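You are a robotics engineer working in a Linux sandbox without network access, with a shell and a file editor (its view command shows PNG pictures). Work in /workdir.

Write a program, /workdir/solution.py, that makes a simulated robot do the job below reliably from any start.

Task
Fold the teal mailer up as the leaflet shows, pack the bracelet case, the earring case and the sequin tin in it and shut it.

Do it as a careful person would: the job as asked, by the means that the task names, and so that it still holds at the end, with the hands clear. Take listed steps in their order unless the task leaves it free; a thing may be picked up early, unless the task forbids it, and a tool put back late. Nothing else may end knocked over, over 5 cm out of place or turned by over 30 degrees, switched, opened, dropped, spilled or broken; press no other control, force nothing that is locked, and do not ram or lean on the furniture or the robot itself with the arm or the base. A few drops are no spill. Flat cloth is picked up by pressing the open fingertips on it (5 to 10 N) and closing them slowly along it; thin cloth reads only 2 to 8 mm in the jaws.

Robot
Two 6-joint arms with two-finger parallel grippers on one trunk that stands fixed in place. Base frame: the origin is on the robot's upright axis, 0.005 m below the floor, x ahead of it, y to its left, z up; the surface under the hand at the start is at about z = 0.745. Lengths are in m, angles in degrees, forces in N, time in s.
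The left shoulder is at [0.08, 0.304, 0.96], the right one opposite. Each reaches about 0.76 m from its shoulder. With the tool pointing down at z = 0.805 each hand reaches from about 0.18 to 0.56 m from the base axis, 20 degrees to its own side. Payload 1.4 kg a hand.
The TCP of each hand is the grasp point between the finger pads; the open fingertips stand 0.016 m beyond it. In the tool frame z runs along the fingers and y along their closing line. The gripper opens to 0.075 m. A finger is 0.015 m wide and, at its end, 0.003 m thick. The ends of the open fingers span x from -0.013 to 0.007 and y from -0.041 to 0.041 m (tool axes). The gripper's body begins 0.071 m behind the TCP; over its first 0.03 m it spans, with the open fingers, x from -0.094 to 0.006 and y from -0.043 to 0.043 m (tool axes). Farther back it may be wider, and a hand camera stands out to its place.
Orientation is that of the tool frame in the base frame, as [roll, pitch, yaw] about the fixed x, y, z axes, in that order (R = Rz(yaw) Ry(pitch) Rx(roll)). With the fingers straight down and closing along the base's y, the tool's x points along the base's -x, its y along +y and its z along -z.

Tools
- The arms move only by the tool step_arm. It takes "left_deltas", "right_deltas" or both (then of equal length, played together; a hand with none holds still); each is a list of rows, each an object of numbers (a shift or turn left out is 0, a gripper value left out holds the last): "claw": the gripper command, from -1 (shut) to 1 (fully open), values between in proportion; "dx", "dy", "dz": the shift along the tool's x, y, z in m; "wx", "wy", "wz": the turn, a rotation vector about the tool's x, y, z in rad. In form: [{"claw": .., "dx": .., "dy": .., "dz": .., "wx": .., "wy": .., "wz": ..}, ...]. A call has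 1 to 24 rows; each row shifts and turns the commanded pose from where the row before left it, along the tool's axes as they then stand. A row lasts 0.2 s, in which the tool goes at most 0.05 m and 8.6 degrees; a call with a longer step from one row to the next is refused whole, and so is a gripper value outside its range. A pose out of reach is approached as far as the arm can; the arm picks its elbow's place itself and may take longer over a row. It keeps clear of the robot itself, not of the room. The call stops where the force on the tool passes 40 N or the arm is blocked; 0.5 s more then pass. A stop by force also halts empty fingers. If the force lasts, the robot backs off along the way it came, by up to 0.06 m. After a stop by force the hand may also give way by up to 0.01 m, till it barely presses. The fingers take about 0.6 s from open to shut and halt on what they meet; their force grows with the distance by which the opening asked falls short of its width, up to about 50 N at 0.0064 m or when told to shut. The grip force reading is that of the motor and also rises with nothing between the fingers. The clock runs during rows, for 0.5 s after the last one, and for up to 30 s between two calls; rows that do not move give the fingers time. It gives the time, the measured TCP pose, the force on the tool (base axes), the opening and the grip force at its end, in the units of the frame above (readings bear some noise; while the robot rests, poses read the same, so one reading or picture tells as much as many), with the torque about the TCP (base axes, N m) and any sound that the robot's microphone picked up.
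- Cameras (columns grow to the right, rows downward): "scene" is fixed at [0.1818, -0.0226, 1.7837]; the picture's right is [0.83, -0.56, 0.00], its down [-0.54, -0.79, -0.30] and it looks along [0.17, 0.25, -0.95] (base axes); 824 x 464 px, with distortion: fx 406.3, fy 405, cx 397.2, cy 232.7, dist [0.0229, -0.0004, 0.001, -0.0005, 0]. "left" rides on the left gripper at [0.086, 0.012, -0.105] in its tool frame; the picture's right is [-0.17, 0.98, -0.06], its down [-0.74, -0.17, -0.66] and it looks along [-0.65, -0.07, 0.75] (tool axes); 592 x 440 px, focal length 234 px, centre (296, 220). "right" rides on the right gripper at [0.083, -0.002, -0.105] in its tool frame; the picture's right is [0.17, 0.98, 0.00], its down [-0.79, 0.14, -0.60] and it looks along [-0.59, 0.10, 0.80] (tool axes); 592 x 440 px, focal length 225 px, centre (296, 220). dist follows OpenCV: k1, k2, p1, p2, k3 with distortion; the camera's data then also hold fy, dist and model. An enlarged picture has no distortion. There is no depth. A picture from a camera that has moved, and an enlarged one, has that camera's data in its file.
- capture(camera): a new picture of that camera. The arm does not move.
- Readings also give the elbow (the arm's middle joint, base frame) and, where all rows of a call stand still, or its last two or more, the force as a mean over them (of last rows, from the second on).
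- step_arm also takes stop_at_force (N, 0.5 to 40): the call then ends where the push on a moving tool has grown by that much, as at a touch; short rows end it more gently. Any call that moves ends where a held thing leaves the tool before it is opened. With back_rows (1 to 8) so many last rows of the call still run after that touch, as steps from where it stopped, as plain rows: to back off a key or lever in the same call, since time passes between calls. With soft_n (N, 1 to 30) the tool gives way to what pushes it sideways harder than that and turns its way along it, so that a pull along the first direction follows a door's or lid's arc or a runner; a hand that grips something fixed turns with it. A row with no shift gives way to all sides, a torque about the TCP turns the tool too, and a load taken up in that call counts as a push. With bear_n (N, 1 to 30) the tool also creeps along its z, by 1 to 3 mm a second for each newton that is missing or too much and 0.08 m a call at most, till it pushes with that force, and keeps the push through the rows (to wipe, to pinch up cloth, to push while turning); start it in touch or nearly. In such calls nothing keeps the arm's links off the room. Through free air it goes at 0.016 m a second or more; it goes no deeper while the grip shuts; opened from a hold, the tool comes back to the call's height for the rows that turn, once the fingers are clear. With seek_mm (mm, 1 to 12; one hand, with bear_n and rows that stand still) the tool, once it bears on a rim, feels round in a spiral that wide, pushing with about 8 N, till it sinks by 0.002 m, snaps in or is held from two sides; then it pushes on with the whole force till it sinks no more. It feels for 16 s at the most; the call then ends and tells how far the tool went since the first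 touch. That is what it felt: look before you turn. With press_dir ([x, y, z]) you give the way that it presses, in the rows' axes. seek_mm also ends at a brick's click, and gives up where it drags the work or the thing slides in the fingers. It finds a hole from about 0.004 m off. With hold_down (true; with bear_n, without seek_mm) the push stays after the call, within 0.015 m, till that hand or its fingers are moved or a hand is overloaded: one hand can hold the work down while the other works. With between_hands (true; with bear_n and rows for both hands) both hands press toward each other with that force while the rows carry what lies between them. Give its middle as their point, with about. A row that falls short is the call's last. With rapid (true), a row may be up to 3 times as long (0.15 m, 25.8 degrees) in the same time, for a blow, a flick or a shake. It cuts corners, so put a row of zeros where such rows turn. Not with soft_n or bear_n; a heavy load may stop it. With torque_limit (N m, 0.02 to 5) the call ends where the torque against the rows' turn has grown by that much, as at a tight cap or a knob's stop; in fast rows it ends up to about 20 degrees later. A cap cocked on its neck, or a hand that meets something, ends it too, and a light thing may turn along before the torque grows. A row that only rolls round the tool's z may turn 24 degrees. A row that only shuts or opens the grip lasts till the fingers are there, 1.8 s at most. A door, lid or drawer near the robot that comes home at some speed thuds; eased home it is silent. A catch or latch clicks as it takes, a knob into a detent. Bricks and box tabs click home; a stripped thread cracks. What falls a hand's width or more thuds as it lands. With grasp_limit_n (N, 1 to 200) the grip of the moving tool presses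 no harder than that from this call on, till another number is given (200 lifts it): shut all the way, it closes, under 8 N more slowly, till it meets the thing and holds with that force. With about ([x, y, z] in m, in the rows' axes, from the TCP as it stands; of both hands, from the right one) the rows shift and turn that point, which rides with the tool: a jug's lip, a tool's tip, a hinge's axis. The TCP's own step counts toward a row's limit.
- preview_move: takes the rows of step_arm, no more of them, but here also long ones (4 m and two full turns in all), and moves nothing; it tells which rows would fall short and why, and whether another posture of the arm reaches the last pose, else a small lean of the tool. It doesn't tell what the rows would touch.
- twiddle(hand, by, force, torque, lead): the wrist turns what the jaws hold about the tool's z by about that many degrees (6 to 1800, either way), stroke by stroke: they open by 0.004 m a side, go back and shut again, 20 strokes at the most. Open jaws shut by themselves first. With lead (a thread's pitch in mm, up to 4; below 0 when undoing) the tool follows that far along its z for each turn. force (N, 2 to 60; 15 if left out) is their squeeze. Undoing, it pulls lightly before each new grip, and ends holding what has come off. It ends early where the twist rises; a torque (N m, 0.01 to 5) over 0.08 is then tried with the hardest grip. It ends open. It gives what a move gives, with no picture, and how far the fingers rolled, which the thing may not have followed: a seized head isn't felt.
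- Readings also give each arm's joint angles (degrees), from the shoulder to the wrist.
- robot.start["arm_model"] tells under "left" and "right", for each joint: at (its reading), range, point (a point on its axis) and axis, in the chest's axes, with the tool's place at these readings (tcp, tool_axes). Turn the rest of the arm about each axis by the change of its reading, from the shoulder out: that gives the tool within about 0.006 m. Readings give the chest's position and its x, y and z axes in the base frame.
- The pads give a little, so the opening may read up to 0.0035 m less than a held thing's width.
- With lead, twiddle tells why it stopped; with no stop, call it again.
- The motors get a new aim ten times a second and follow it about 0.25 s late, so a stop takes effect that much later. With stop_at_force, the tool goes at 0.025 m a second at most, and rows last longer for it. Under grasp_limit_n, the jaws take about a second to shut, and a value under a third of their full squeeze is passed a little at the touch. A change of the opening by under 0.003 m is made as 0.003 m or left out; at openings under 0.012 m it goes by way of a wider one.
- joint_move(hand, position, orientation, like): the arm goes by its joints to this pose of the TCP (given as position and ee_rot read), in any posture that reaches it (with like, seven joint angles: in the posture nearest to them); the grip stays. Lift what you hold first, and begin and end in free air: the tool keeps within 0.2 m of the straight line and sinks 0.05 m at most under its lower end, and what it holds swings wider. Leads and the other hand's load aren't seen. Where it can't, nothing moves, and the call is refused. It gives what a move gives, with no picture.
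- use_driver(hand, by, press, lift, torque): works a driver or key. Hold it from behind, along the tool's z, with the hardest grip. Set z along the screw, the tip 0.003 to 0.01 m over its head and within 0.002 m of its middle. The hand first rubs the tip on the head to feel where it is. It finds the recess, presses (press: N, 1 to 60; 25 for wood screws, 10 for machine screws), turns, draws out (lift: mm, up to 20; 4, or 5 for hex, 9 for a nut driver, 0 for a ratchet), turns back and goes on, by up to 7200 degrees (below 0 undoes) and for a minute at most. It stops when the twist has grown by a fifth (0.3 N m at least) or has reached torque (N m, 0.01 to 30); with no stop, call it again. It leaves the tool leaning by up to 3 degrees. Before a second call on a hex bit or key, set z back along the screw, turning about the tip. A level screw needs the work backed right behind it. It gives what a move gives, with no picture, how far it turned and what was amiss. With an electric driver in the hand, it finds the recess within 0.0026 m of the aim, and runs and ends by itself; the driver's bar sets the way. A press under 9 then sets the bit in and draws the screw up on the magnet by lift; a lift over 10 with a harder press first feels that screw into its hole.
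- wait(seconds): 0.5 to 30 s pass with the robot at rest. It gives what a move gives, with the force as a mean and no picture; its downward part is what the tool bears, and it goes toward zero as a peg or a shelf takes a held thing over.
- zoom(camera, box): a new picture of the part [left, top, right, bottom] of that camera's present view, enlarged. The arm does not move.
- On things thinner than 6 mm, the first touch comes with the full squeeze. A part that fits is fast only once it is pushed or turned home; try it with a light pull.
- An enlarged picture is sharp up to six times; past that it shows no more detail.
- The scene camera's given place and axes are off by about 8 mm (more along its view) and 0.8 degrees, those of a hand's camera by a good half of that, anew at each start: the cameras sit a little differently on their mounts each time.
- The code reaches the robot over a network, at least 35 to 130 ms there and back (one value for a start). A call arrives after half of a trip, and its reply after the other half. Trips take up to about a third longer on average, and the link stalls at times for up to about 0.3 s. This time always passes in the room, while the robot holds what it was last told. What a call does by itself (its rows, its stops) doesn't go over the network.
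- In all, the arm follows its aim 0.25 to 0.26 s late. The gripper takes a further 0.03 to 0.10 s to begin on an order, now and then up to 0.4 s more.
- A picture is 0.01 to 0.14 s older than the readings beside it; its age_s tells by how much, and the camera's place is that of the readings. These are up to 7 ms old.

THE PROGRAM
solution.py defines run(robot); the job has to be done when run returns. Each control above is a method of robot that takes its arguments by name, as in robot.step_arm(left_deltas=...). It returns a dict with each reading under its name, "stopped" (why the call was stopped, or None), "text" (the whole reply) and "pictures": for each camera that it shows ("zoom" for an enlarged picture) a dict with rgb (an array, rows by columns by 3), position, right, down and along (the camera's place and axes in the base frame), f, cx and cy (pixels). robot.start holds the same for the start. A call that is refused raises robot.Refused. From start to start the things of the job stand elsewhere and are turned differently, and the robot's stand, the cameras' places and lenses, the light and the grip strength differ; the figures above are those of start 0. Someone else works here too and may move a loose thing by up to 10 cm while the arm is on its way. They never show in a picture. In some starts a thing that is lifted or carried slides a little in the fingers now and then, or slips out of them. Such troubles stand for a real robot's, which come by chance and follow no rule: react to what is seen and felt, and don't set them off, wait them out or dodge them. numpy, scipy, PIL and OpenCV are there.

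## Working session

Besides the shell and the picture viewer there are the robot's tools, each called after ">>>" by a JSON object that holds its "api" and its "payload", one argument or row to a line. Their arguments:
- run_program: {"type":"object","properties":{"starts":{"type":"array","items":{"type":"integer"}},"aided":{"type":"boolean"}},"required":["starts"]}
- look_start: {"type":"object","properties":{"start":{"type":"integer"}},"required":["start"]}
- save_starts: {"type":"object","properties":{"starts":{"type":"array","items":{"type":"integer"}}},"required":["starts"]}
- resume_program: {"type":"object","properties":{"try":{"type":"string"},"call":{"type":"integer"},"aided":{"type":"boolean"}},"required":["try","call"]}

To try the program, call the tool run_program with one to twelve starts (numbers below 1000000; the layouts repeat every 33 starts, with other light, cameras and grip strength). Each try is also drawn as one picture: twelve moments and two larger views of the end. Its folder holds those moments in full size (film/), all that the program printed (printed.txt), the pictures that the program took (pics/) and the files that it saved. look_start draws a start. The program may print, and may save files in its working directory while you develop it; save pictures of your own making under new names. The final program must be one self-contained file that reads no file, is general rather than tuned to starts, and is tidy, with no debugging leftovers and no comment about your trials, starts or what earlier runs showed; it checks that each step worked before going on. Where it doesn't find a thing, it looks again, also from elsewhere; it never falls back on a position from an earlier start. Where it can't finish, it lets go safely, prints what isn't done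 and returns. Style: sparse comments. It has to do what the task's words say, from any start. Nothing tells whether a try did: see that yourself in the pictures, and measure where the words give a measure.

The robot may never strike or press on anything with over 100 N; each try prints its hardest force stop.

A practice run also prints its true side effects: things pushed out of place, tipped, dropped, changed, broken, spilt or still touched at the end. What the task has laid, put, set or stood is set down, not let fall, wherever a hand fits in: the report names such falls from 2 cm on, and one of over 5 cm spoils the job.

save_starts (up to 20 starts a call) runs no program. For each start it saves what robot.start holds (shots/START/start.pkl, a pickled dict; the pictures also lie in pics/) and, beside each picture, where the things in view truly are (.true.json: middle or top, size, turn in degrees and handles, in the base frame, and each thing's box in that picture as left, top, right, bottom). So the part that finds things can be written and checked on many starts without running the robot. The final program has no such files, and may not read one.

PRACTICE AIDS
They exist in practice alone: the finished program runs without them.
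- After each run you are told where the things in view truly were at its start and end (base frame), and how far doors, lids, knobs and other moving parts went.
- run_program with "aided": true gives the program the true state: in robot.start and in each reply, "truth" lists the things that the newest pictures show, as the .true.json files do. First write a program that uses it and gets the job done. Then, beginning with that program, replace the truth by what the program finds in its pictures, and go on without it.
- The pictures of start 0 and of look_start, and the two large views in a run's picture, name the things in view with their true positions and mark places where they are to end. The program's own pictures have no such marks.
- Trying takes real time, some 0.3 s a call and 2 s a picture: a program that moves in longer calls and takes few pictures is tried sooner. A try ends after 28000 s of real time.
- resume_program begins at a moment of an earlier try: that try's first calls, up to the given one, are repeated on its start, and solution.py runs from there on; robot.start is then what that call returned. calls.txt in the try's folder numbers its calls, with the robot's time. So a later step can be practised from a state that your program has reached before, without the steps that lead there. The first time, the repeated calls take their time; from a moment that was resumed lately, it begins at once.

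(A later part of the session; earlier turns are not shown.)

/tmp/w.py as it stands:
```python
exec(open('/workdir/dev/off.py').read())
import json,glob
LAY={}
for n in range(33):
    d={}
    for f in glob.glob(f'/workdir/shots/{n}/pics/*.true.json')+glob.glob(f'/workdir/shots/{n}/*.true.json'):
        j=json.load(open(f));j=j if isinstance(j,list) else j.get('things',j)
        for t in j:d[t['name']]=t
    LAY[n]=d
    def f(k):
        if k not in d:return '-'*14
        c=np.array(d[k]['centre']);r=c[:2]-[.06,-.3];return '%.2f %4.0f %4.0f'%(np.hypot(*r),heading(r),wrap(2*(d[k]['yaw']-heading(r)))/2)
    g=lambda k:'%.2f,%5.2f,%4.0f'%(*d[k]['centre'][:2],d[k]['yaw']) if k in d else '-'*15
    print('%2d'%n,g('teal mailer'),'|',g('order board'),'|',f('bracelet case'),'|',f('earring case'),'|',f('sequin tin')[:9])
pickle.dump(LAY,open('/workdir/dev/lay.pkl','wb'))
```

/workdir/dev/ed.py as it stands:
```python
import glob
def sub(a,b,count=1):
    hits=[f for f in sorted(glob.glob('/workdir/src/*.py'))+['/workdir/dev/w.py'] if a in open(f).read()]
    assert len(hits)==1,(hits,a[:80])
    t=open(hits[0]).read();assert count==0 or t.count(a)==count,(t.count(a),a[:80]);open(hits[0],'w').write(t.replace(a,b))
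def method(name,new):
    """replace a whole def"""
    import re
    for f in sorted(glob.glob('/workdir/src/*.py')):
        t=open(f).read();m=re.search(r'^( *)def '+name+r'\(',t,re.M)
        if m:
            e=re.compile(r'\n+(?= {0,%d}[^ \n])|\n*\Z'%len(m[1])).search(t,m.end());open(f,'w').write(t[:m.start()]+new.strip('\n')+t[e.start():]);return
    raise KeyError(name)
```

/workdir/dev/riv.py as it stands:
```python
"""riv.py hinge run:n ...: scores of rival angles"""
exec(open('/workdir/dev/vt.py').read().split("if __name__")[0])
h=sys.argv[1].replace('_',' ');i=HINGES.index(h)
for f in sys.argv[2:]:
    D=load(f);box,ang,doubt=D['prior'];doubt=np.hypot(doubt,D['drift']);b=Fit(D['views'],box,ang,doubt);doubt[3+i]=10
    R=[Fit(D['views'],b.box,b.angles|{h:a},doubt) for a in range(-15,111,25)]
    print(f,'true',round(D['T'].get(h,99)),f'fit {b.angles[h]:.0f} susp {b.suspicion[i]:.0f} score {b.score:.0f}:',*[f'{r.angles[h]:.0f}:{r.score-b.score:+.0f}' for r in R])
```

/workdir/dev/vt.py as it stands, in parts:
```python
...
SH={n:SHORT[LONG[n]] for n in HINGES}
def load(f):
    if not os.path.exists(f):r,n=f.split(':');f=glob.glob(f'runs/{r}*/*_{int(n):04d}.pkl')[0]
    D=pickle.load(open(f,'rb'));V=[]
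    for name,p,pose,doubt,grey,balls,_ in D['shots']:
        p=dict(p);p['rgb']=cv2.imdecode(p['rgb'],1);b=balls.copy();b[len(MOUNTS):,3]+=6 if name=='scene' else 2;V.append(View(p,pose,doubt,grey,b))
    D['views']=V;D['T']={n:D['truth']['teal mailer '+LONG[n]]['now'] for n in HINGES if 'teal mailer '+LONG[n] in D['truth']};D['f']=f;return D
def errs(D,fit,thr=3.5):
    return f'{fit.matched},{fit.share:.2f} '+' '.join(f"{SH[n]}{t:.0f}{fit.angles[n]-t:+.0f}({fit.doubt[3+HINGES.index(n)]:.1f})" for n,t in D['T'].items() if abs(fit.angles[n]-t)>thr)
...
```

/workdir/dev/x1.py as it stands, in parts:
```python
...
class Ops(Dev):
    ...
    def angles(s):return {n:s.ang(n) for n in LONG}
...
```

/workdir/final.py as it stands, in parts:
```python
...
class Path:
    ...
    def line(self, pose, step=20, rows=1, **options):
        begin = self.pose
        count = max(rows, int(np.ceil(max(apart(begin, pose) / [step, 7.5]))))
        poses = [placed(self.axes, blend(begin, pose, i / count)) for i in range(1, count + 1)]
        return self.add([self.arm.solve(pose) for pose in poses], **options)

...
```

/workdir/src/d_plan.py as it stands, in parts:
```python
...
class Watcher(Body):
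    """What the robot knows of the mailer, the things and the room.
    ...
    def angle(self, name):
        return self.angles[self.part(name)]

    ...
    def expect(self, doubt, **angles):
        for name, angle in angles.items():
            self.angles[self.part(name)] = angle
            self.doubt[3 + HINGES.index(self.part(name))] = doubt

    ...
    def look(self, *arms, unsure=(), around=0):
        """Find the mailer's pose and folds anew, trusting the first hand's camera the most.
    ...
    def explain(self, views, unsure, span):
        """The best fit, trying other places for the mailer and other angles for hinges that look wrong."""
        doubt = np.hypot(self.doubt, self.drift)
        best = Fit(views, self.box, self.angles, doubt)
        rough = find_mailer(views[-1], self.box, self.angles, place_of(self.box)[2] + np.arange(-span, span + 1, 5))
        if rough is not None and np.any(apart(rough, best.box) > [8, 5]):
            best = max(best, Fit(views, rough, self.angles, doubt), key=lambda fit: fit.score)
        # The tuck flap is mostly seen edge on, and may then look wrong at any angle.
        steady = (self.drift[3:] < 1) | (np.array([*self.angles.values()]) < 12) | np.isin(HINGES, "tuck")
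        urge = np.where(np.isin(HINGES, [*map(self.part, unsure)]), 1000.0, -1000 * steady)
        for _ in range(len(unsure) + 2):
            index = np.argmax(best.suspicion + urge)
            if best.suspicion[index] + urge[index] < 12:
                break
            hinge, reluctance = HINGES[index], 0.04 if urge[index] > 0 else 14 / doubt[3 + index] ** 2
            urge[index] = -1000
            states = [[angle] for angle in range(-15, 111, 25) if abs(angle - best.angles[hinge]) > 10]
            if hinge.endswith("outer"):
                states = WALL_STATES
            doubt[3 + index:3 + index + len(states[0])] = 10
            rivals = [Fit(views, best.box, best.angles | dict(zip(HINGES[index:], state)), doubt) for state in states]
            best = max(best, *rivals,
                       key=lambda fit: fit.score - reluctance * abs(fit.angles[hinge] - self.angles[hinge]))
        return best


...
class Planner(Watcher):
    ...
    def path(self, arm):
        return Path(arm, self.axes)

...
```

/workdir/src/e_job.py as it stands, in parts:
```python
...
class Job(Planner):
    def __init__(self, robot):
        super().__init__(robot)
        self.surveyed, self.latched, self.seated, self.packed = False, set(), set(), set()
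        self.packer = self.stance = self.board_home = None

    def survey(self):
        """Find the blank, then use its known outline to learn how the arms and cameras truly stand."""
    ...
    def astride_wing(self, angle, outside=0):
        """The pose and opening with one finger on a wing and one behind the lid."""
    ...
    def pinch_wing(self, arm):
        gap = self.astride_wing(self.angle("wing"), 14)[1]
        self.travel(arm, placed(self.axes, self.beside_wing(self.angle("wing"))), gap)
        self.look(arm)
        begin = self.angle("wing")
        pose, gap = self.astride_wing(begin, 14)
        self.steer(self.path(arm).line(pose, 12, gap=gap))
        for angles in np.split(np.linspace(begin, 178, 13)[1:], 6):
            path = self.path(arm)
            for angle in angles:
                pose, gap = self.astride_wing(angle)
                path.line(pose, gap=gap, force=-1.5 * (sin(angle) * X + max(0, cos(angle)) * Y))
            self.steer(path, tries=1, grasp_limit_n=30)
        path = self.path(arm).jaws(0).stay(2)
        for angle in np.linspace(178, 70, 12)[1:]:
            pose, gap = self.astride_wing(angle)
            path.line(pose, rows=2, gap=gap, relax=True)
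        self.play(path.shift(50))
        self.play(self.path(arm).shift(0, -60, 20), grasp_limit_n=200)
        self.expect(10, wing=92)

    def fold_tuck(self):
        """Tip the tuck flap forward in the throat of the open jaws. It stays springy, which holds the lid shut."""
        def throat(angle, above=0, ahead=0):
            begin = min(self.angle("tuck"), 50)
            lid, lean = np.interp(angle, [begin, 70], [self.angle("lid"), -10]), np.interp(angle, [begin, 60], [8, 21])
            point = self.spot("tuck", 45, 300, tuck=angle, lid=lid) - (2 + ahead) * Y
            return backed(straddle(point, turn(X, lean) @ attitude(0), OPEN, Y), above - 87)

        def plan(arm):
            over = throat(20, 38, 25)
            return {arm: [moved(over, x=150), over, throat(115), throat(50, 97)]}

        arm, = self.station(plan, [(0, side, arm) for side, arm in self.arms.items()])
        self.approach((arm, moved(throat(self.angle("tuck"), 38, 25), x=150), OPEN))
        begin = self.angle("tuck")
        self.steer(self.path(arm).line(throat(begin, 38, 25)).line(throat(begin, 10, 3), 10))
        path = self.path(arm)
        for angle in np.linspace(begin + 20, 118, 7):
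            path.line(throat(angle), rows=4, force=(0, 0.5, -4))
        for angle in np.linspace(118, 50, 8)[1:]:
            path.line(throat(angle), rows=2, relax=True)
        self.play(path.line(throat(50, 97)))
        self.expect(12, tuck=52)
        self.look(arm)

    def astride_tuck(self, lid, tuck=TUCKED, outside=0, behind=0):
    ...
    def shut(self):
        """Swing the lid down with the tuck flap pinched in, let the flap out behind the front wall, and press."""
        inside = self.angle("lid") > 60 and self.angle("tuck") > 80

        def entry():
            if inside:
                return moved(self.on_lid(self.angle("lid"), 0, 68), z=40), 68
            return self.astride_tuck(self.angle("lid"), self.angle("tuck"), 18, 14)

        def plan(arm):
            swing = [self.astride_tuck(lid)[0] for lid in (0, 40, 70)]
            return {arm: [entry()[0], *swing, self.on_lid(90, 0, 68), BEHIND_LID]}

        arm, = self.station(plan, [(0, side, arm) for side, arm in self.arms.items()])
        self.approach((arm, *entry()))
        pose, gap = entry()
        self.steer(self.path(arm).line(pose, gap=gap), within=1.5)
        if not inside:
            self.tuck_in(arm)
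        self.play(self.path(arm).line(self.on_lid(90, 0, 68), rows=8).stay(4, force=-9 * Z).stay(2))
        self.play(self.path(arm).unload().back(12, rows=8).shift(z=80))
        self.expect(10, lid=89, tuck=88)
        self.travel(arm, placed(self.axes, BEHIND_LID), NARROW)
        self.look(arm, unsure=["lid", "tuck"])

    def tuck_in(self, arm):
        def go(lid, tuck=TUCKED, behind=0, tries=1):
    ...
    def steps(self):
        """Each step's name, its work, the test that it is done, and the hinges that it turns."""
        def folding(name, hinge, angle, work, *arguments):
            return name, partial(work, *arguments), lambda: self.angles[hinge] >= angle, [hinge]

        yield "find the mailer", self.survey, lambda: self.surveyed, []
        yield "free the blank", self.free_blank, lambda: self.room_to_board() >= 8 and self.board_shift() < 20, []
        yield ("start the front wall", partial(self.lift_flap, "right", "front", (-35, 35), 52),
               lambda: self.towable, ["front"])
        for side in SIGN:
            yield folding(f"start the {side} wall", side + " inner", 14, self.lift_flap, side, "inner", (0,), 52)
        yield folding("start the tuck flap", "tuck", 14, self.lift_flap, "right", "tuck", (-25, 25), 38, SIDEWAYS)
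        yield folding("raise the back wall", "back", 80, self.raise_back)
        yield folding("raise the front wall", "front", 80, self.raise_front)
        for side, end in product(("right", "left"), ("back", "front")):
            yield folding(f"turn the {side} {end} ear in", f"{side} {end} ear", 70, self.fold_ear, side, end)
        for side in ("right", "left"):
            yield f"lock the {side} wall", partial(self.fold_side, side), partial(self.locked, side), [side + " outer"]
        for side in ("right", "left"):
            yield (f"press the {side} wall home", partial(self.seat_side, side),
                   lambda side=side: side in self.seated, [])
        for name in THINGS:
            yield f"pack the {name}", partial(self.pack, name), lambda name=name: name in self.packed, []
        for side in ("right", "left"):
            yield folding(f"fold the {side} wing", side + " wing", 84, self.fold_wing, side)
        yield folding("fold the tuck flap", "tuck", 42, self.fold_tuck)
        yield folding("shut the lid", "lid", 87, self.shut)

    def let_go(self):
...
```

```bash
cd /workdir && cat src/a_arm.py | sed -n 1,400p
```

```text
"""Fold a roll-end mailer, pack three things in it and shut it. Lengths are in mm, angles in degrees."""
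from contextlib import suppress
from functools import partial
from itertools import product

import cv2
import numpy as np
from scipy.ndimage import grey_erosion
from scipy.optimize import least_squares
from scipy.spatial import cKDTree
from scipy.spatial.distance import cdist
from scipy.spatial.transform import Rotation

METRE = 1000.0
X, Y, Z = np.eye(3)
SIGN = {"left": -1, "right": 1}


class Trouble(Exception):
    """A step did not work."""


class Slipped(Trouble):
    """What the jaws held has left them."""


# ---------------------------------------------------------------- geometry

def sin(degrees):
    return np.sin(np.radians(degrees))


def cos(degrees):
    return np.cos(np.radians(degrees))


def length(vectors):
    return np.linalg.norm(vectors, axis=-1)


def unit(vectors):
    vectors = np.asarray(vectors, float)
    return vectors / np.maximum(length(vectors)[..., None], 1e-12)


def heading(vector):
    return np.degrees(np.arctan2(vector[1], vector[0]))


def wrap(degrees):
    return (degrees + 180) % 360 - 180


def spin(vector):
    return cv2.Rodrigues(np.asarray(vector, float))[0]


def turn(axis, degrees):
    """Rotation matrices about one axis, for one angle or an array of them."""
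    x, y, z = axis
    cross = np.array([[0, -z, y], [z, 0, -x], [-y, x, 0]])
    degrees = np.asarray(degrees, float)[..., None, None]
    return np.eye(3) + sin(degrees) * cross + (1 - cos(degrees)) * (cross @ cross)


def rotvec(matrix):
    return Rotation.from_matrix(matrix).as_rotvec()


def frame(rotation=np.eye(3), origin=(0, 0, 0)):
    pose = np.zeros(np.broadcast_shapes(np.shape(rotation)[:-2], np.shape(origin)[:-1]) + (4, 4))
    pose[..., :3, :3], pose[..., :3, 3], pose[..., 3, 3] = rotation, origin, 1
    return pose


def invert(pose):
    return frame(pose[:3, :3].T, -pose[:3, :3].T @ pose[:3, 3])


def carry(pose, points):
    points = np.asarray(points, float)
    if points.ndim == 1:
        return pose[..., :3, :3] @ points + pose[..., :3, 3]
    return points @ np.swapaxes(pose[..., :3, :3], -1, -2) + pose[..., None, :3, 3]


def about(point, rotation):
    return frame(rotation, point - rotation @ point)


def moved(pose, x=0.0, y=0.0, z=0.0):
    return frame(origin=(x, y, z)) @ pose


def level(x, y, yaw, z=0.0):
    return frame(turn(Z, yaw), np.stack(np.broadcast_arrays(x, y, z), -1))


def place_of(pose):
    return np.r_[pose[:2, 3], heading(pose[:, 0])]


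def nudge(change):
    """A small change of pose, given as a shift and a turn."""
    return frame(spin(np.radians(change[3:])), change[:3])


def backed(pose, distance):
    return pose @ frame(origin=-distance * Z)


def blend(a, b, share):
    step = rotvec(a[:3, :3].T @ b[:3, :3]) * share
    return frame(a[:3, :3] @ spin(step), a[:3, 3] + (b[:3, 3] - a[:3, 3]) * share)


def apart(a, b):
    """Distance and angle between two poses."""
    angle = length(rotvec(a[:3, :3].T @ b[:3, :3]))
    return np.array([length(a[:3, 3] - b[:3, 3]), np.degrees(angle)])


def attitude(camera_side, lean_x=0.0, lean_y=0.0):
    """Fingers down, camera toward that heading, wrist leaning toward x and y."""
    return spin(np.radians([-lean_y, lean_x, 0.0])) @ turn(Z, camera_side) @ turn(X, 180)


def straddle(point, rotation, gap, toward):
    """The pose with one fingertip at the point and the other one on the given side of it."""
    jaws = rotation[:, 1]
    return frame(rotation, point + jaws * np.sign(jaws @ toward) * gap / 2)


def placed(axes, poses):
    """Poses of a hand, given in axes that may be mirrored."""
    return axes @ poses @ np.diag([1, np.sign(np.linalg.det(axes).sum()), 1, 1])


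def camera_pose(picture):
    axes = np.c_[picture["right"], picture["down"], picture["along"]]
    return frame(spin(rotvec(axes)), METRE * np.array(picture["position"]))


# --------------------------------------------------------------------- arm

JOINTS = [0, 1, 3, 4, 5, 6]
TIP = frame(origin=(-1, 0, 16))
OPEN, NARROW = 75.0, 3.0
WRIST, WRIST_LINK = np.array([-43.0, 0, -182]), 74.0
PLAY = np.array([0.28, 0.7, 0.65, 0.5, 0.48, 0.4])
STIFFNESS = np.radians([80, 80, 85, 14, 11, 11]) * METRE
LEAD = np.array([6, 6, 6, 14, 14, 8])
# Balls as x, y, z and radius: those that the robot keeps off its body, then the hand's real shape.
GUARD = np.array([[-4, 36, -20, 40], [-4, -36, -20, 40], [-7, 48, -72, 44], [-7, -48, -72, 44],
                  [-80, 49, -79, 43], [-80, -49, -79, 43], [-52, 0, -135, 61], [-44, 0, -217, 55],
                  [89, 5, -137, 38]])
FINGER = np.array([[0, 2, -4, 5], [-3, 3, -15, 8], [-8, 5, -28, 12], [-4, 9, -45, 12], [-28, 8, -45, 12],
                   [-6, 14, -68, 17], [-35, 14, -65, 16], [-58, 14, -66, 16], [-82, 14, -73, 16]])
PALM = np.array([[-15, 28, -92, 21], [-15, -28, -92, 21], [-75, 28, -92, 21], [-75, -28, -92, 21],
                 [-44, 0, -122, 38], [-44, 0, -178, 55], [98, 5, -131, 27], [25, 0, -135, 14], [55, 0, -135, 14]])
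RADII = np.r_[FINGER[:, 3], FINGER[:, 3], PALM[:, 3], 42, 55, [42] * 4, [45] * 3]


class Arm:
    """Kinematics of one arm, as read from its motors and as it truly stands."""

    def __init__(self, name, start):
        model = start["arm_model"][name]
        chest = np.array(start["chest position"])
        self.name, self.sign = name, SIGN[name]
        self.home = np.array(model["at"])[JOINTS]
        self.limits = np.array(model["range"], float)[JOINTS] + [3, -3]
        self.limits[2, 0] = 22
        self.points = METRE * (np.array(model["point"])[JOINTS] + chest)
        self.axes = unit(np.array(model["axis"])[JOINTS])
        self.tool = frame(spin(rotvec(np.array(model["tool_axes"]).T)), METRE * (model["tcp"] + chest))
        self.home_shape = self.shape(self.tool @ TIP)
        self.sense = np.sign(self.shape(self.chain(self.home + 0.5)[0] @ TIP) - self.home_shape)
        self.offset = np.zeros(6)
        self.sag = np.array([0, -1.43, 0, -1.15, 0, 0]) / METRE
        read = Rotation.from_euler("xyz", start[name + "_ee_rot"], degrees=True).as_matrix()
        read = frame(read, METRE * np.array(start[name + "_position"]))
        self.eye = invert(read @ TIP) @ camera_pose(start["pictures"][name])
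        self.q, self.goal = self.home.copy(), self.home.copy()
        self.slack, self.load = np.zeros(6), np.zeros(9)
        self.command, self.gap = self.tool.copy(), OPEN

    def chain(self, q):
        """The TCP's pose and each joint's point and axis."""
        pose, points, axes = frame(origin=np.zeros(q.shape[:-1] + (3,))), [], []
        for i, (point, axis) in enumerate(zip(self.points, self.axes)):
            points.append(carry(pose, point))
            axes.append(pose[..., :3, :3] @ axis)
            pose = pose @ about(point, turn(axis, q[..., i] - self.home[i]))
        return pose @ self.tool, np.stack(points, -2), np.stack(axes, -2)

    def tip(self, q=None):
        """The true pose of the point between the fingertips."""
        q = self.q if q is None else q
        _, points, axes = self.chain(q)
        lever = points[..., 5:, :] - points
        droop = self.sag * (axes[..., 0] * lever[..., 1] - axes[..., 1] * lever[..., 0])
        return self.chain(q + self.offset + droop)[0] @ TIP

    def balls(self, q, gap):
        """The middles of the balls that stand for the whole arm."""
        pose, points, axes = self.chain(q + self.offset)
        finger = FINGER[:, :3] + gap / 2 * Y
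        hand = carry(pose @ TIP, np.vstack([finger, finger * [1, -1, 1], PALM[:, :3]]))
        shoulder, elbow, wrist = (points[..., i:i + 1, :] for i in (1, 2, 3))
        outward = axes[..., 4:5, :] * np.sign(self.axes[4] @ (self.points[4] - self.points[0]))
        motor = carry(pose @ TIP, [WRIST]) + 55 * outward
        share = np.arange(5)[:, None] / 4
        return np.concatenate([hand, motor, wrist + share * (elbow - wrist),
                               elbow + share[1:4] * (shoulder - elbow)], -2)

    def bearing(self, point):
        return heading(point - self.points[0])

    def shape(self, poses):
        """The six angles of the links for these fingertip poses. The elbow's is negative beyond full stretch."""
        upper, fore = length(np.diff(self.points[1:4], axis=0))
        reach = carry(poses, WRIST) - self.points[0]
        base = np.arctan2(reach[..., 1], reach[..., 0])
        out = np.stack([np.cos(base), np.sin(base), 0 * base], -1)
        aside = np.cross(Z, out)
        x, y, z = np.moveaxis(poses[..., :3, :3], -1, 0)
        pitch = np.arctan2((z * out).sum(-1), -z[..., 2])
        shoulder = self.points[1] - self.points[0]
        ahead = (reach * out).sum(-1) - length(shoulder[:2]) - WRIST_LINK * np.sin(pitch)
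        above = reach[..., 2] - shoulder[2] + WRIST_LINK * np.cos(pitch)
        stretch = (ahead ** 2 + above ** 2 - upper ** 2 - fore ** 2) / (2 * upper * fore)
        elbow, beyond = np.arccos(np.clip(stretch, -1, 1)), np.arccosh(np.maximum(stretch, 1))
        rise = np.arctan2(above, ahead) + np.arctan2(fore * np.sin(elbow), upper + fore * np.cos(elbow))
        x, y, z = ((axis * aside).sum(-1) for axis in (x, y, z))
        angles = [base, rise, elbow - beyond, rise - elbow - pitch, np.arcsin(z.clip(-1, 1)), np.arctan2(x, y)]
        return np.degrees(np.stack(angles, -1))

    def inverse(self, poses):
        return self.home + self.sense * (self.shape(poses) - self.home_shape) - self.offset

    def eased(self, pose):
        """The pose, leant about the fingertips as far as it takes to bring it within reach."""
        aside = unit(np.cross(Z, pose[:3, 3] - self.points[0]))
        leans = np.arange(-20, 21)
        poses = frame(turn(aside, leans) @ pose[:3, :3], pose[:3, 3])
        return poses[np.argmax(np.minimum(self.ease(poses), 0) - np.abs(leans) / 4)]

    def solve(self, pose):
        """Joint readings at which the fingertips truly have this pose, or nearly so at a joint's end."""
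        if self.ease(pose) < 0:
            pose = self.eased(pose)
            if self.ease(pose) < -8:
                raise Trouble(f"the {self.name} hand cannot reach {pose[:3, 3].round().tolist()}")
        q = wanted = self.inverse(pose)
        for _ in range(2):
            q = q + wanted - self.inverse(self.tip(q))
        return np.clip(q, *self.limits.T)

    @staticmethod
    def leeway(poses, margin=0):
        """How far the hand stays from the robot's body, with an added margin to the beam in front of it."""
        x, y, z = np.moveaxis(carry(poses, GUARD[:, :3]), -1, 0)
        beam = length(np.maximum(np.stack([x - 140 - margin, np.abs(z - 823) - 25, np.abs(y) - 420], -1), 0))
        mount = np.hypot(np.maximum(np.hypot(x - 60, np.abs(y) - 300) - 40, 0), np.maximum(z - 970, 0))
        return (np.minimum(np.minimum(beam, mount), np.hypot(x, y)) - GUARD[:, 3]).min(-1)

    def ease(self, poses, margin=0):
        """How far poses stay from the joints' ends (degrees), from full stretch and from the robot's body (mm)."""
        q = self.inverse(poses)
        low, high = q - self.limits[:, 0], self.limits[:, 1] - q
        elbow = low[..., 2] + 8
        low[..., 2] = elbow ** 2 / np.where(elbow > 0, 80, -160) - 0.8
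        return np.minimum(np.minimum(low, high).min(-1), self.leeway(poses, margin) - 8)

    def take_up(self, motion):
        """Note against which side of its friction each joint has to be driven."""
        self.slack = np.clip(self.slack + motion / 0.12, -1, 1)

    def order(self, q, load):
        """The pose to command so that the soft joints settle at q.

        The load is the force to exert, followed by a learnt lead for each joint.
        """
        self.take_up(q - self.goal)
        self.goal, self.load = q, load
        now, points, axes = self.chain(q)
        torque = np.cross(axes, (now @ TIP)[:3, 3] - points) @ load[:3]
        margin = np.array([2.5, 2.5, 6, 2.5, 2.5, 2.5])
        aims = q + np.outer(np.linspace(1, 0, 9), PLAY * self.slack + torque / STIFFNESS + load[3:])
        poses = self.chain(np.clip(aims, self.limits[:, 0] - margin, self.limits[:, 1] + margin))[0]
        return poses[np.argmax(np.minimum(self.leeway(poses @ TIP), 0))]

    def row(self, pose, gap):
        step = invert(self.command) @ pose
        self.command, self.gap = pose, gap
        values = np.r_[step[:3, 3] / METRE, rotvec(step[:3, :3]), np.clip(2 * gap / OPEN - 1, -1, 1)]
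        return dict(zip(("dx", "dy", "dz", "wx", "wy", "wz", "claw"), values.round(8).tolist()))


class Path:
    """Planned rows of one arm, each as joint readings, load and opening. Its aims are given in some axes."""

    def __init__(self, arm, axes=np.eye(4)):
        self.arm, self.axes, self.rows = arm, axes, []
        self.q, self.load, self.gap = arm.goal, arm.load, arm.gap

    @property
    def pose(self):
        return placed(invert(self.axes), self.arm.tip(self.q))

    def add(self, postures, force=None, gap=None, relax=False):
        load = np.zeros(9) if relax else self.load.copy()
        if force is not None:
            load[:3] = self.axes[:3, :3] @ force
        gap = self.gap if gap is None else gap
        for i, q in enumerate(postures, 1):
            self.rows.append((q, self.load + (load - self.load) * i / len(postures), gap))
        self.q, self.load, self.gap = postures[-1], load, gap
        return self

    def line(self, pose, step=20, rows=1, **options):
        begin = self.pose
        count = max(rows, int(np.ceil(max(apart(begin, pose) / [step, 7.5]))))
        poses = [placed(self.axes, blend(begin, pose, i / count)) for i in range(1, count + 1)]
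        return self.add([self.arm.solve(pose) for pose in poses], **options)

    def shift(self, x=0.0, y=0.0, z=0.0, **options):
        return self.line(moved(self.pose, x, y, z), **options)

    def back(self, distance, **options):
        return self.line(backed(self.pose, distance), **options)

    def stay(self, rows=1, **options):
        return self.add([self.q] * rows, **options)

    def jaws(self, gap):
        """Stand still till the jaws have this opening or meet something."""
        return self.stay().stay(2, gap=gap)

    def unload(self, rows=3):
        """Stop pushing, where the hand has really got to."""
        return self.add(list(np.linspace(self.q, self.arm.q, rows + 1)[1:]), relax=True)

    def swing(self, end, gap=None):
        """Go by the joints, through free air."""
        marks = self.arm.tip(np.linspace(self.q, end, 7))
        spans = np.array([apart(a, b) for a, b in zip(marks, marks[1:])]) / [32, 6.8]
        count = max(1, int(np.ceil(6 * spans.max())))
        return self.add(list(np.linspace(self.q, end, count + 1)[1:]), gap=gap, relax=True)


class Body:
    """Both arms, and the calls that move them."""

    def __init__(self, robot):
        self.robot = robot
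        self.arms = {name: Arm(name, robot.start) for name in SIGN}
        self.left, self.right = self.arms["left"], self.arms["right"]
        self.reply = robot.start
        self.clicked = False
        self.settle(self.left)
        self.settle(self.right)

    def other(self, arm):
        return self.left if arm is self.right else self.right

    def opening(self, arm):
        return METRE * self.reply[arm.name + "_finger_gap"]

    def note(self, reply):
        self.reply = reply
        self.clicked |= "click" in reply["text"]
        for name, arm in self.arms.items():
            arm.q = np.array(reply[name + "_joint angles"])[JOINTS]

    def settle(self, arm):
        """Make the commanded pose known again: it becomes the present one."""
        pose = arm.chain(arm.q)[0]
        angles = Rotation.from_matrix(pose[:3, :3]).as_euler("xyz", degrees=True)
        with suppress(self.robot.Refused):
            self.note(self.robot.joint_move(hand=arm.name, position=(pose[:3, 3] / METRE).tolist(),
                                            orientation=angles.tolist()))
        arm.command, arm.goal = pose, arm.q.copy()
        arm.slack, arm.load = np.zeros(6), np.zeros(9)

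    def play(self, path, **options):
        arm, rows = path.arm, []
        for q, load, gap in path.rows:
            begin, end = arm.command, arm.order(q, load)
            parts = int(max(apart(begin, end) / [49, 8.5])) + 1
            rows += [arm.row(blend(begin, end, k / parts), gap) for k in range(1, parts + 1)]
        for first in range(0, len(rows), 24):
            try:
                self.note(self.robot.step_arm(**{arm.name + "_deltas": rows[first:first + 24]}, **options))
                fault = self.reply["stopped"] or "out of reach" in self.reply["text"] and "an arm fell short"
            except self.robot.Refused as refusal:
                fault = str(refusal)
            if fault:
                self.settle(self.left)
```

```bash
cd /workdir && tail -40 runs/124_start43/log.txt | cut -c1-260; grep -A6 NUDGE runs/124_start103/log.txt | cut -c1-200
```

```text
  thing sequin tin [ 1.2  0.1 -5.3]
  #651 438,93,735 y-49 B=89 F=90 L=-9 Li=90 Lo=90 Lt=90 Rfe=90 Ri=91 Rt=88 T=17 |577,0.84 e1,0,-0
   sequin tin [-32.7 -19.3  10. ] tilt 0
[19] fold the right wing #657 t=1212 real=1919
  station 12210>6 L405,125,-76
  #662 438,93,735 y-49 B=89 F=90 L=-9 Li=90 Lo=90 Lt=90 Rfe=90 Ri=91 Ro=90 Rt=88 |470,0.85 e2,-0,-1
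  #670 407,132,735 y-76 B=89 F=90 L=-9 Li=90 Lo=90 Lt=90 Rfe=90 Ri=91 Ro=90 Rt=88 |475,0.92 e1,1,0
  station 1 r 
  #677 407,132,735 y-76 B=89 F=90 L=-9 Lbe=90 Lfe=90 Li=90 Lo=90 Lt=90 Rt=88 |887,0.85 e-1,0,0
  #692 407,132,735 y-75 B=90 F=90 Lo=90 Lt=90 Rbe=90 Rfe=90 Ri=91 Ro=90 Rt=88 Rw=38 |438,0.92 e-0,2,0
  #706 !! stopped in row 7 (right hand): the held thing left the tool; the commanded pose is now the measured one
  TROUBLE Slipped('stopped in row 7 (right hand): the held thing left the tool; the commanded pose is now the measured one') play:402<play:13<travel:179<park:187<stand_clear:191
  #715 515,44,735 y-83 Rfe=90 Ri=91 Ro=90 Rt=88 |398,0.90 e-1,1,1
  #719 515,44,735 y-83 B=90 F=91 L=-24 Lbe=90 Li=90 Lo=90 Lt=90 Lw=-1 Rfe=90 Ri=91 Ro=90 Rt=88 Rw=94 T=16 |627,0.91 e4,-0,0
[20] fold the left wing #719 t=1333 real=2131
  station 703>5 L418,145,-73
  #722 515,44,735 y-83 B=90 F=91 L=-24 Lbe=90 Li=90 Lo=90 Lt=90 Rfe=90 Ri=91 Ro=90 Rt=88 |458,0.88 e2,0,-0
  #730 421,148,735 y-74 B=90 F=90 L=-24 Lbe=90 Li=90 Lo=90 Lt=90 Lw=-1 Rfe=90 Ri=91 Rt=88 |464,0.88 e-1,-0,-0
  station 0 l 
  #735 421,148,735 y-74 B=90 F=90 L=-24 Lbe=90 Lt=90 Lw=-1 Rbe=90 Ri=91 Ro=90 Rt=88 Rw=94 |907,0.83 e-1,-1,0
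  #751 422,148,735 y-74 B=90 F=90 Lbe=90 Li=90 Lo=90 Lt=90 Lw=37 Rbe=90 Ri=91 Ro=90 Rt=88 |479,0.86 e-1,-2,-0
  #766 424,147,735 y-75 F=89 Lbe=90 Lfe=90 Li=90 Lo=90 Lt=90 Lw=93 Rbe=90 Rfe=90 Ri=91 Ro=90 Rt=88 Rw=93 |660,0.89 e-1,-3,-0
[21] fold the tuck flap #766 t=1419 real=2307
  station 1 l l
  #769 424,147,735 y-75 B=90 F=89 L=-23 Lbe=90 Lfe=90 Li=90 Lo=90 Lt=90 Lw=93 Rw=93 T=16 |421,0.90 e-1,0,0
  #774 423,146,735 y-74 B=90 L=-23 Lbe=90 Lfe=90 Li=90 Lo=90 Lt=90 Lw=93 Rt=88 Rw=93 T=19 |399,0.60 e1,0,-1 T+33
[22] shut the lid #774 t=1440 real=2336
  station 0 l l
  #777 423,146,735 y-74 B=90 L=-23 Lbe=90 Li=90 Lo=90 Lt=90 Lw=93 Ri=91 Rt=88 Rw=93 T=19 |384,0.72 e1,-1,-1 T+33
  #795 !! stopped in row 8 (left hand): the held thing left the tool; the commanded pose is now the measured one
  TROUBLE Slipped('stopped in row 8 (left hand): the held thing left the tool; the commanded pose is now the measured one') play:402<play:13<travel:179<shut:798<attempt:877
  #802 459,177,735 y-81 Lbe=90 Lfe=90 Li=90 Lo=90 Lt=89 Lw=93 T=-15 |348,0.88 e-0,3,0 T+103
  #806 459,177,735 y-81 B=89 F=90 L=44 Lbe=90 Lfe=90 Li=90 Lo=90 Lt=89 Lw=93 Rw=92 T=-15 |651,0.80 e1,1,-0 T+116 Rw+5
  station 2 l l
  #810 459,177,735 y-81 B=89 F=90 L=44 Lfe=90 Li=90 Lo=90 Lt=89 Lw=93 Rt=88 Rw=92 T=-15 |450,0.81 e-1,3,-0 T+118 Rw+7
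  #830 !! stopped in row 2 (left hand): the held thing left the tool; the commanded pose is now the measured one
  TROUBLE Slipped('stopped in row 2 (left hand): the held thing left the tool; the commanded pose is now the measured one') play:402<play:13<travel:179<park:187<stand_clear:191
  #837 466,237,735 y-76 B=90 F=91 L=45 Lbe=90 Lfe=90 Li=90 Lo=90 Lt=89 Lw=93 T=-14 |297,0.94 e-0,2,1 L+44 T+102
  #841 466,237,735 y-76 B=90 F=91 L=45 Lbe=90 Lfe=90 Li=90 Lo=90 Lt=89 Lw=93 Rw=92 T=-14 |638,0.85 e1,2,0 L+45 T+103 Rw+8
DONE #841 t=1556 real=2524
NUDGE
[0] find the mailer #2 t=2 real=0
  cal 9 [0.5 0.5 0.4] [-1.6 -0.8  0.4  2.3 -0.6  0.8] [ 5.6 -0.8 -5.7] [ 2.1 -0.6 -0.5 -1.3  2.   1.1] [ 5.4 -1.7 -9.1]
  box err [-13.8   9.5   1.7] 1.93 [0.743, 0.746]
  box [417.2 397.5 -46.6] edge 298 -0.20 things ['ear', 'seq', 'bra']
[1] free the blank #30 t=40 real=164
[2] start the front wall #30 t=40 real=164
```

```bash
cd /workdir && sed -n 400,440p src/a_arm.py; cat src/b_model.py; grep -n "NUDGE" -B3 -A12 dev/w.py | head -60; sed -n '/pack the brace/,/fold the right wing/p' runs/124_start103/log.txt | cut -c1-170
```

```text
                self.settle(self.left)
                self.settle(self.right)
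                raise (Slipped if "left the tool" in fault else Trouble)(fault)

    def steer(self, path, within=3.0, tries=2, gain=0.8, **options):
        """Play the path, then lead each joint by what it lags behind. Gives the distance still missing."""
        arm = path.arm
        for _ in range(tries):
            self.play(path, **options)
            arm.load = np.r_[arm.load[:3], np.clip(arm.load[3:] + gain * (arm.goal - arm.q), -LEAD, LEAD)]
            arm.take_up(arm.goal - arm.q)
            miss = apart(arm.tip(), arm.tip(arm.goal))[0]
            if miss < within:
                break
            path = Path(arm).stay()
        return miss


# ------------------------------------------------------------------ mailer
# Its axes: u to its right, v toward the lid, z up; the origin lies in the middle of the floor's card.

HALF_CARD = 1.3


def mirrored(half):
    return half + [(-u, v) for u, v in reversed(half)]


def cut_panels():
    """Each panel of the blank: its parent, its hinge's place and outward way, and its outline in mm."""
    panels = {
        "floor": (None, 0, X, mirrored([(98.2, -61.5), (98.2, 61.5)])),
        "front": ("floor", 61.5, -Y, mirrored([(4, -114.8), (9, -119.5), (10.3, -124.5), (95.3, -124.5),
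                                               (95.3, -61.5)])),
        "back": ("floor", 61.5, Y, mirrored([(95.3, 61.5), (95.3, 124.5)])),
        "lid": ("back", 124.5, Y, mirrored([(87.3, 124.5), (87.3, 243.9)])),
        "tuck": ("lid", 243.9, Y, mirrored([(82.5, 243.9), (82.5, 276), (81.3, 284), (77, 291.5),
                                            (69, 297.7), (59, 300)])),
    }
    ear = [(95.3, 65), (149, 65), (153, 69), (153, 107), (128.5, 120.5), (95.3, 122.5)]
    wing = [(87.3, 127), (96, 128.5), (105, 133), (113, 139), (123, 149.5), (141, 177.5), (141, 218),
            (87.3, 236.5)]
    for side, sign in (("left", -1), ("right", 1)):
        for name, parent, place, outline in (
                ("front ear", "front", 95.3, [(u, -v) for u, v in reversed(ear)]),
                ("back ear", "back", 95.3, ear),
                ("wing", "lid", 87.3, wing),
                ("outer", "floor", 98.2, [(98.2, -62.8), (161.2, -62.8), (161.2, 62.8), (98.2, 62.8)]),
                ("top", side + " outer", 161.2, [(161.2, -59), (168, -59), (168, 59), (161.2, 59)]),
                ("inner", side + " top", 168, [(168, -58.7), (230, -56), (230, 56), (168, 58.7)])):
            panels[f"{side} {name}"] = (parent, place, sign * X, [(sign * u, v) for u, v in outline][::sign])
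    return panels


PANELS = cut_panels()
NAMES = list(PANELS)
HINGES = NAMES[1:]
LOWEST = np.array([-2 if PANELS[name][0] == "floor" else -180 for name in HINGES])
OUTLINES = [np.pad(np.array(outline, float), ((0, 0), (0, 1))) for *_, outline in PANELS.values()]


def draw_blank():
    """A map of the flat blank that gives each panel's index, at two cells a mm."""
    cells = np.full((1280, 1280), -1, np.int16)
    for index, outline in enumerate(OUTLINES):
        cv2.fillPoly(cells, [np.int32(2 * outline[:, :2] + 640.5)], index)
    return cells


BLANK = draw_blank()


def panel_at(points):
    cells = np.clip(2 * points[..., :2] + 640.5, 0, 1279).astype(int)
    return BLANK[cells[..., 1], cells[..., 0]]


def trace_edges(spacing=5):
    """Points along the panels' outlines, their outward directions and their panels."""
    points, outward, owners = [], [], []
    for index, outline in enumerate(OUTLINES):
        for a, b in zip(outline, np.roll(outline, -1, 0)):
            count = int(length(b - a) / spacing)
            points += [a + (b - a) * (i + 0.5) / count for i in range(count)]
            outward += [np.cross(unit(b - a), Z)] * count
            owners += [index] * count
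    return np.array(points), np.array(outward), np.array(owners)


def lineage(name):
    return [name] + lineage(PANELS[name][0]) if name else []


EDGE, EDGE_OUT, EDGE_PANEL = trace_edges()
EDGE_NEIGHBOUR = panel_at(EDGE + EDGE_OUT)
HANGS_ON = np.array([[hinge in lineage(name) for hinge in HINGES] for name in NAMES])
SKIN = np.vstack([(EDGE - EDGE_OUT)[::4], np.mgrid[-220:221:20, -115:300:20, :1].reshape(3, -1).T])
SKIN = SKIN[panel_at(SKIN) >= 0]


def fold(angles):
    """The pose of each panel in the mailer's axes for these hinge angles."""
    poses = {}
    for name, (parent, place, outward, _) in PANELS.items():
        hinge = about(place * outward, turn(np.cross(outward, Z), angles.get(name, 0.0)))
        poses[name] = poses[parent] @ hinge if parent else np.eye(4)
    return np.array(list(poses.values()))


def each(matrices, vectors):
    return (matrices[:, :3, :3] @ vectors[..., None])[..., 0]


def skin(angles):
    """Points all over the folded card."""
    poses = fold(angles)[panel_at(SKIN)]
    return each(poses, SKIN) + poses[:, :3, 3]


def cast(panels, origin, rays):
    """How far each ray goes till it meets a panel."""
    starts = each(panels.swapaxes(1, 2), origin - panels[:, :3, 3])[:, None]
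    ways = rays @ panels[:, :3, :3]
    distance = -starts[..., 2] / (ways[..., 2] + 1e-9)
    met = panel_at(starts + distance[..., None] * ways) == np.arange(len(panels))[:, None]
    return np.where(met & (distance > 0), distance, np.inf).min(0)
107-        if 'locked' in job.__dict__:job.latched=job.__dict__.pop('locked')
108-    else:job=cls(Spy(robot));job.step=0;job.shift=np.eye(4);job.seen,job.shots=[],[]
109-    t0=time.time()
110:    if flags.get('NUDGE') and int(robot.start['right_position'][0]*1e4)%3==0:globals()['TUCK_LINE']=-30;log('NUDGE')
111-    for i,(name,*rest) in list(enumerate(job.steps()))[job.step:until]:
112-        if only and i not in only:continue
113-        job.step=i;job.save();log(f'[{i}] {name} #{job.robot.n} t={job.robot.t:.0f} real={time.time()-t0:.0f}')
114-        try:ok=job.attempt(name,*rest)
115-        except Exception as e:
116-            log('FAIL',repr(e),'<'.join(f'{f.name}:{f.lineno}' for f in traceback.extract_tb(e.__traceback__)[::-1][:6]));ok=False
117-        if not ok:log('STOPPED at',i,name);break
118-    else:job.step=i+1;job.save();log(f'DONE #{job.robot.n} t={job.robot.t:.0f} real={time.time()-t0:.0f}')
119-    return job
120-
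121-def replay(robot,run,a,b,cams='scene',split=99):
122-    """replay the motion calls a+1..b of a run, with pictures after each"""
[16] pack the bracelet case #623 t=1175 real=1965
  thing earring case [-0.3  1.3  0.2]
  thing sequin tin [ 0.2 -2.5  1.2]
  thing bracelet case [-0.3 -0.6 -1. ]
  thing bracelet case [ 0.2 -0.1 -0.1]
  station 1 l l
  thing bracelet case [16.4 -7.5 -0.4]
  thing bracelet case [ 5.7 -2.5 -0.1]
  thing bracelet case [ 4.5 -2.5 -0.1]
  #643 375,287,744 y-87 B=89 F=89 L=-11 Lbe=90 Li=88 Lo=90 Lt=91 Ri=94 Rt=85 T=19 |236,0.85 e2,2,-0
  #651 378,287,744 y-88 B=89 F=89 L=-11 Lbe=90 Li=88 Lo=90 Lt=91 Rt=85 T=19 |313,0.83 e2,1,0
  thing bracelet case [-0.3  0.2 -0.3]
   bracelet case [-2.8 34.1 10. ] tilt 0
[17] pack the earring case #654 t=1228 real=2025
  thing earring case [-0.1  0.4  1.8]
  thing sequin tin [-0.2 -2.   7.4]
  thing earring case [-0.  -0.4  0.4]
  station 1 l l
  thing earring case [-4.2 -1.6  0.3]
  thing earring case [-6.2 -2.2 -2.7]
  thing earring case [-6.1 -0.8 -2.6]
  #670 378,287,744 y-88 B=89 F=89 L=-11 Lbe=90 Lfe=90 Li=88 Lo=90 Lt=91 Ri=94 Rt=85 |580,0.91 e0,-1,0
  #678 378,287,744 y-88 B=89 F=89 L=-11 Lbe=90 Lfe=90 Li=88 Lo=90 Lt=91 Rt=85 T=19 |559,0.91 e-1,-0,0
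  thing earring case [-0.6 -0.8  0.9]
  #683 378,287,744 y-88 B=89 F=89 L=-11 Lbe=90 Lfe=90 Li=88 Lo=90 Lt=91 Ri=94 Rt=85 |547,0.90 e2,0,0
   earring case [-31.8 -21.9  10. ] tilt 0
[18] pack the sequin tin #689 t=1285 real=2088
  thing sequin tin [-0.5 -2.5  0.2]
  thing sequin tin [-0.5 -2.1 -1.5]
  station 1 l l
  thing sequin tin [-6.9 -1.8 -5. ]
  thing sequin tin [-4.3 -1.7  6.7]
  thing sequin tin [-4.3 -1.7  6.7]
  #708 378,287,744 y-88 B=89 F=89 L=-11 Lfe=90 Li=88 Lo=90 Lt=91 Ri=94 Ro=90 Rt=85 |622,0.93 e1,-0,0
  #717 378,287,744 y-88 B=89 F=89 L=-11 Lfe=90 Li=88 Lt=91 Ri=94 Ro=90 Rt=85 T=19 |616,0.93 e3,-0,0
  thing sequin tin [-0.5 -0.7 -6.9]
  #722 378,287,744 y-88 B=89 F=89 L=-11 Lfe=90 Li=88 Lo=90 Lt=91 Ri=94 Ro=90 Rt=85 |615,0.93 e3,0,0
   sequin tin [ 32.3 -20.1  10. ] tilt 0
[19] fold the right wing #728 t=1348 real=2151
```

```bash
cd /workdir && for r in 63 61 103 33 35 36 38 39 40 41 54 43; do n=$(sed -n '/fold the tuck flap/,/shut the lid/p' runs/124_start$r/log.txt | grep -E '^  #' | tail -1 | sed -E 's/ *#([0-9]+).*/\1/'); echo -n "124_start$r/:$n "; done > /tmp/l.txt; cat /tmp/l.txt; echo; sed -i 's#/:#:#g' /tmp/l.txt; ls runs/124_start43 | head -30; time python3 dev/riv.py tuck $(cat /tmp/l.txt)
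```

```text
124_start63/:838 124_start61/:910 124_start103/:830 124_start33/:745 124_start35/:767 124_start36/:706 124_start38/:723 124_start39/:848 124_start40/:816 124_start41/:720 124_start54/:868 124_start43/:774 
cal.pkl
calls.pkl
calls.txt
ck00.pkl
ck01.pkl
ck02.pkl
ck03.pkl
ck04.pkl
ck05.pkl
ck06.pkl
ck07.pkl
ck08.pkl
ck09.pkl
ck10.pkl
ck11.pkl
ck12.pkl
ck13.pkl
ck14.pkl
ck15.pkl
ck16.pkl
ck17.pkl
ck18.pkl
ck19.pkl
ck20.pkl
ck21.pkl
ck22.pkl
ck23.pkl
film
film.png
joints.txt
124_start63:838 true 58 fit 60 susp -9 score -212: -15:-118 21:-23 59:-0 60:+0 96:-16 113:-15
124_start61:910 true 56 fit 58 susp -8 score -269: -15:-107 20:-20 58:-1 59:-0 79:-15 111:-19
124_start103:830 true 56 fit 55 susp -10 score -78: -15:-115 21:-22 55:-0 56:-0 86:-18 115:-16
124_start33:745 true 56 fit 57 susp -10 score -252: -15:-115 22:-23 57:-0 58:-0 89:-21 116:-18
124_start35:767 true 57 fit 57 susp -9 score -116: -15:-130 19:-22 57:-0 57:+0 92:-17 111:-14
124_start36:706 true 58 fit 60 susp -12 score -174: -15:-147 23:-34 60:+0 61:+0 91:-19 112:-17
124_start38:723 true 54 fit 55 susp -10 score -152: -15:-144 19:-26 55:-1 56:-1 92:-19 111:-18
124_start39:848 true 57 fit 56 susp -10 score -157: -15:-103 20:-23 56:-1 57:-0 90:-24 116:-16
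124_start40:816 true 63 fit 64 susp -10 score -155: -15:-136 25:-23 63:-1 64:+0 65:+1 116:-13
124_start41:720 true 54 fit 54 susp -11 score -242: -15:-131 21:-29 54:-0 54:-1 91:-21 111:-19
124_start54:868 true 56 fit 57 susp -12 score -185: -15:-103 22:-27 57:-0 58:-0 80:-28 122:-22
124_start43:774 true 19 fit 52 susp 17 score -117: -14:-46 19:+43 20:+43 49:+2 85:-20 118:+25
real	0m31.074s
user	0m52.753s
sys	0m2.338s
```

```bash
cd /workdir && cat > /tmp/e.py <<'EOF'
exec(open('/workdir/dev/ed.py').read())
sub('''            pose, gap = self.astride_wing(angle)
            path.line(pose, rows=2, gap=gap, relax=True)
''','''            pose, gap = self.astride_wing(angle)
            path.line(pose, rows=2, gap=max(path.gap, gap + np.interp(angle, [95, 125], [14, 0])), relax=True)
''')
sub('''        self.expect(12, tuck=52)
        self.look(arm)
''','''        self.expect(12, tuck=52)
        self.look(arm, unsure=["tuck"])
''')
sub('''                states = WALL_STATES
''','''                states = WALL_STATES
            elif hinge == "lid" and "tuck" in unsure:
                states = list(product(range(-15, 111, 25), (-15, 20, 55, 88)))
''')
sub('''        self.packer = self.stance = self.board_home = None
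''','''        self.packer = self.stance = self.board_home = None
        self.closed = False
''')
sub('''        self.look(arm, unsure=["lid", "tuck"])
''','''        self.look(arm, unsure=["lid", "tuck"])
        self.closed = self.angle("lid") >= 87 and self.angle("tuck") > 60
''')
sub('''        yield folding("shut the lid", "lid", 87, self.shut)
''','''        yield "shut the lid", self.shut, lambda: self.closed, ["lid", "tuck"]
''')
EOF
python3 /tmp/e.py; cat dev/lib.py | head -20
for r in 63 61 103 33 35 36 38 39 40 41 54; do n=$(grep -E '^  #' runs/124_start$r/log.txt | tail -1 | sed -E 's/ *#([0-9]+).*/\1/'); echo -n "124_start$r:$n "; done > /tmp/l.txt
cat > dev/ex2.py <<'EOF'
"""ex2.py run:n ...: explain again with lid,tuck unsure"""
exec(open('/workdir/dev/vt.py').read().split("if __name__")[0])
for f in sys.argv[1:]:
    D=load(f);W=Watcher.__new__(Watcher);W.box,W.angles,W.doubt=D['prior'];W.drift,W.side=D['drift'],D['side']
    fit=W.explain(D['views'],['lid','tuck'],40);print(f,errs(D,fit),'|',*[f'{SH[h]}{W.angles[h]:.0f}>{fit.angles[h]:.0f}' for h in ('lid','tuck','back','front')])
EOF
time python3 dev/ex2.py $(cat /tmp/l.txt) 124_start43:802 124_start43:806 124_start43:837 124_start43:841
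```

```text
import sys,glob,pickle,json,time
sys.path.insert(0,'/workdir/dev')
for _f in sorted(glob.glob('/workdir/src/*.py')):exec(compile(open(_f).read(),_f,'exec'))
np.set_printoptions(suppress=True,precision=1,linewidth=220)
124_start63:863 932,0.79  | L89>90 T88>91 B89>90 F90>90
124_start61:935 910,0.79  | L89>91 T88>91 B89>90 F91>91
124_start103:854 798,0.87 Lt91-4(0.4) Li88+4(0.4) | L89>90 T88>92 B90>91 F90>90
124_start33:769 929,0.87  | L89>90 T88>91 B90>90 F91>91
124_start35:793 794,0.86  | L89>90 T88>91 B90>91 F90>91
124_start36:731 924,0.86 T89+4(2.5) | L89>90 T88>93 B90>90 F91>91
124_start38:748 849,0.92  | L89>91 T88>91 B90>90 F91>91
124_start39:873 992,0.88  | L89>92 T88>115 B89>89 F91>91
124_start40:841 856,0.85  | L89>90 T88>91 B89>90 F91>91
124_start41:745 831,0.86 Rt82+5(0.4) Ri98-5(0.4) | L89>91 T88>90 B90>90 F91>91
124_start54:893 995,0.88 Rt92-5(0.4) Ri87+5(0.4) | L89>91 T88>114 B89>90 F90>90
124_start43:802 309,0.94  | L89>45 T88>-16 B89>90 F91>91
124_start43:806 652,0.89 Rw92+5(11.3) | L96>43 T88>-14 B90>90 F91>92
124_start43:837 286,0.96  | L89>45 T88>-16 B90>90 F92>92
124_start43:841 612,0.90 Rw92+8(12.7) | L89>44 T88>-14 B90>90 F92>92
real	2m44.859s
user	5m0.580s
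sys	0m5.267s
```

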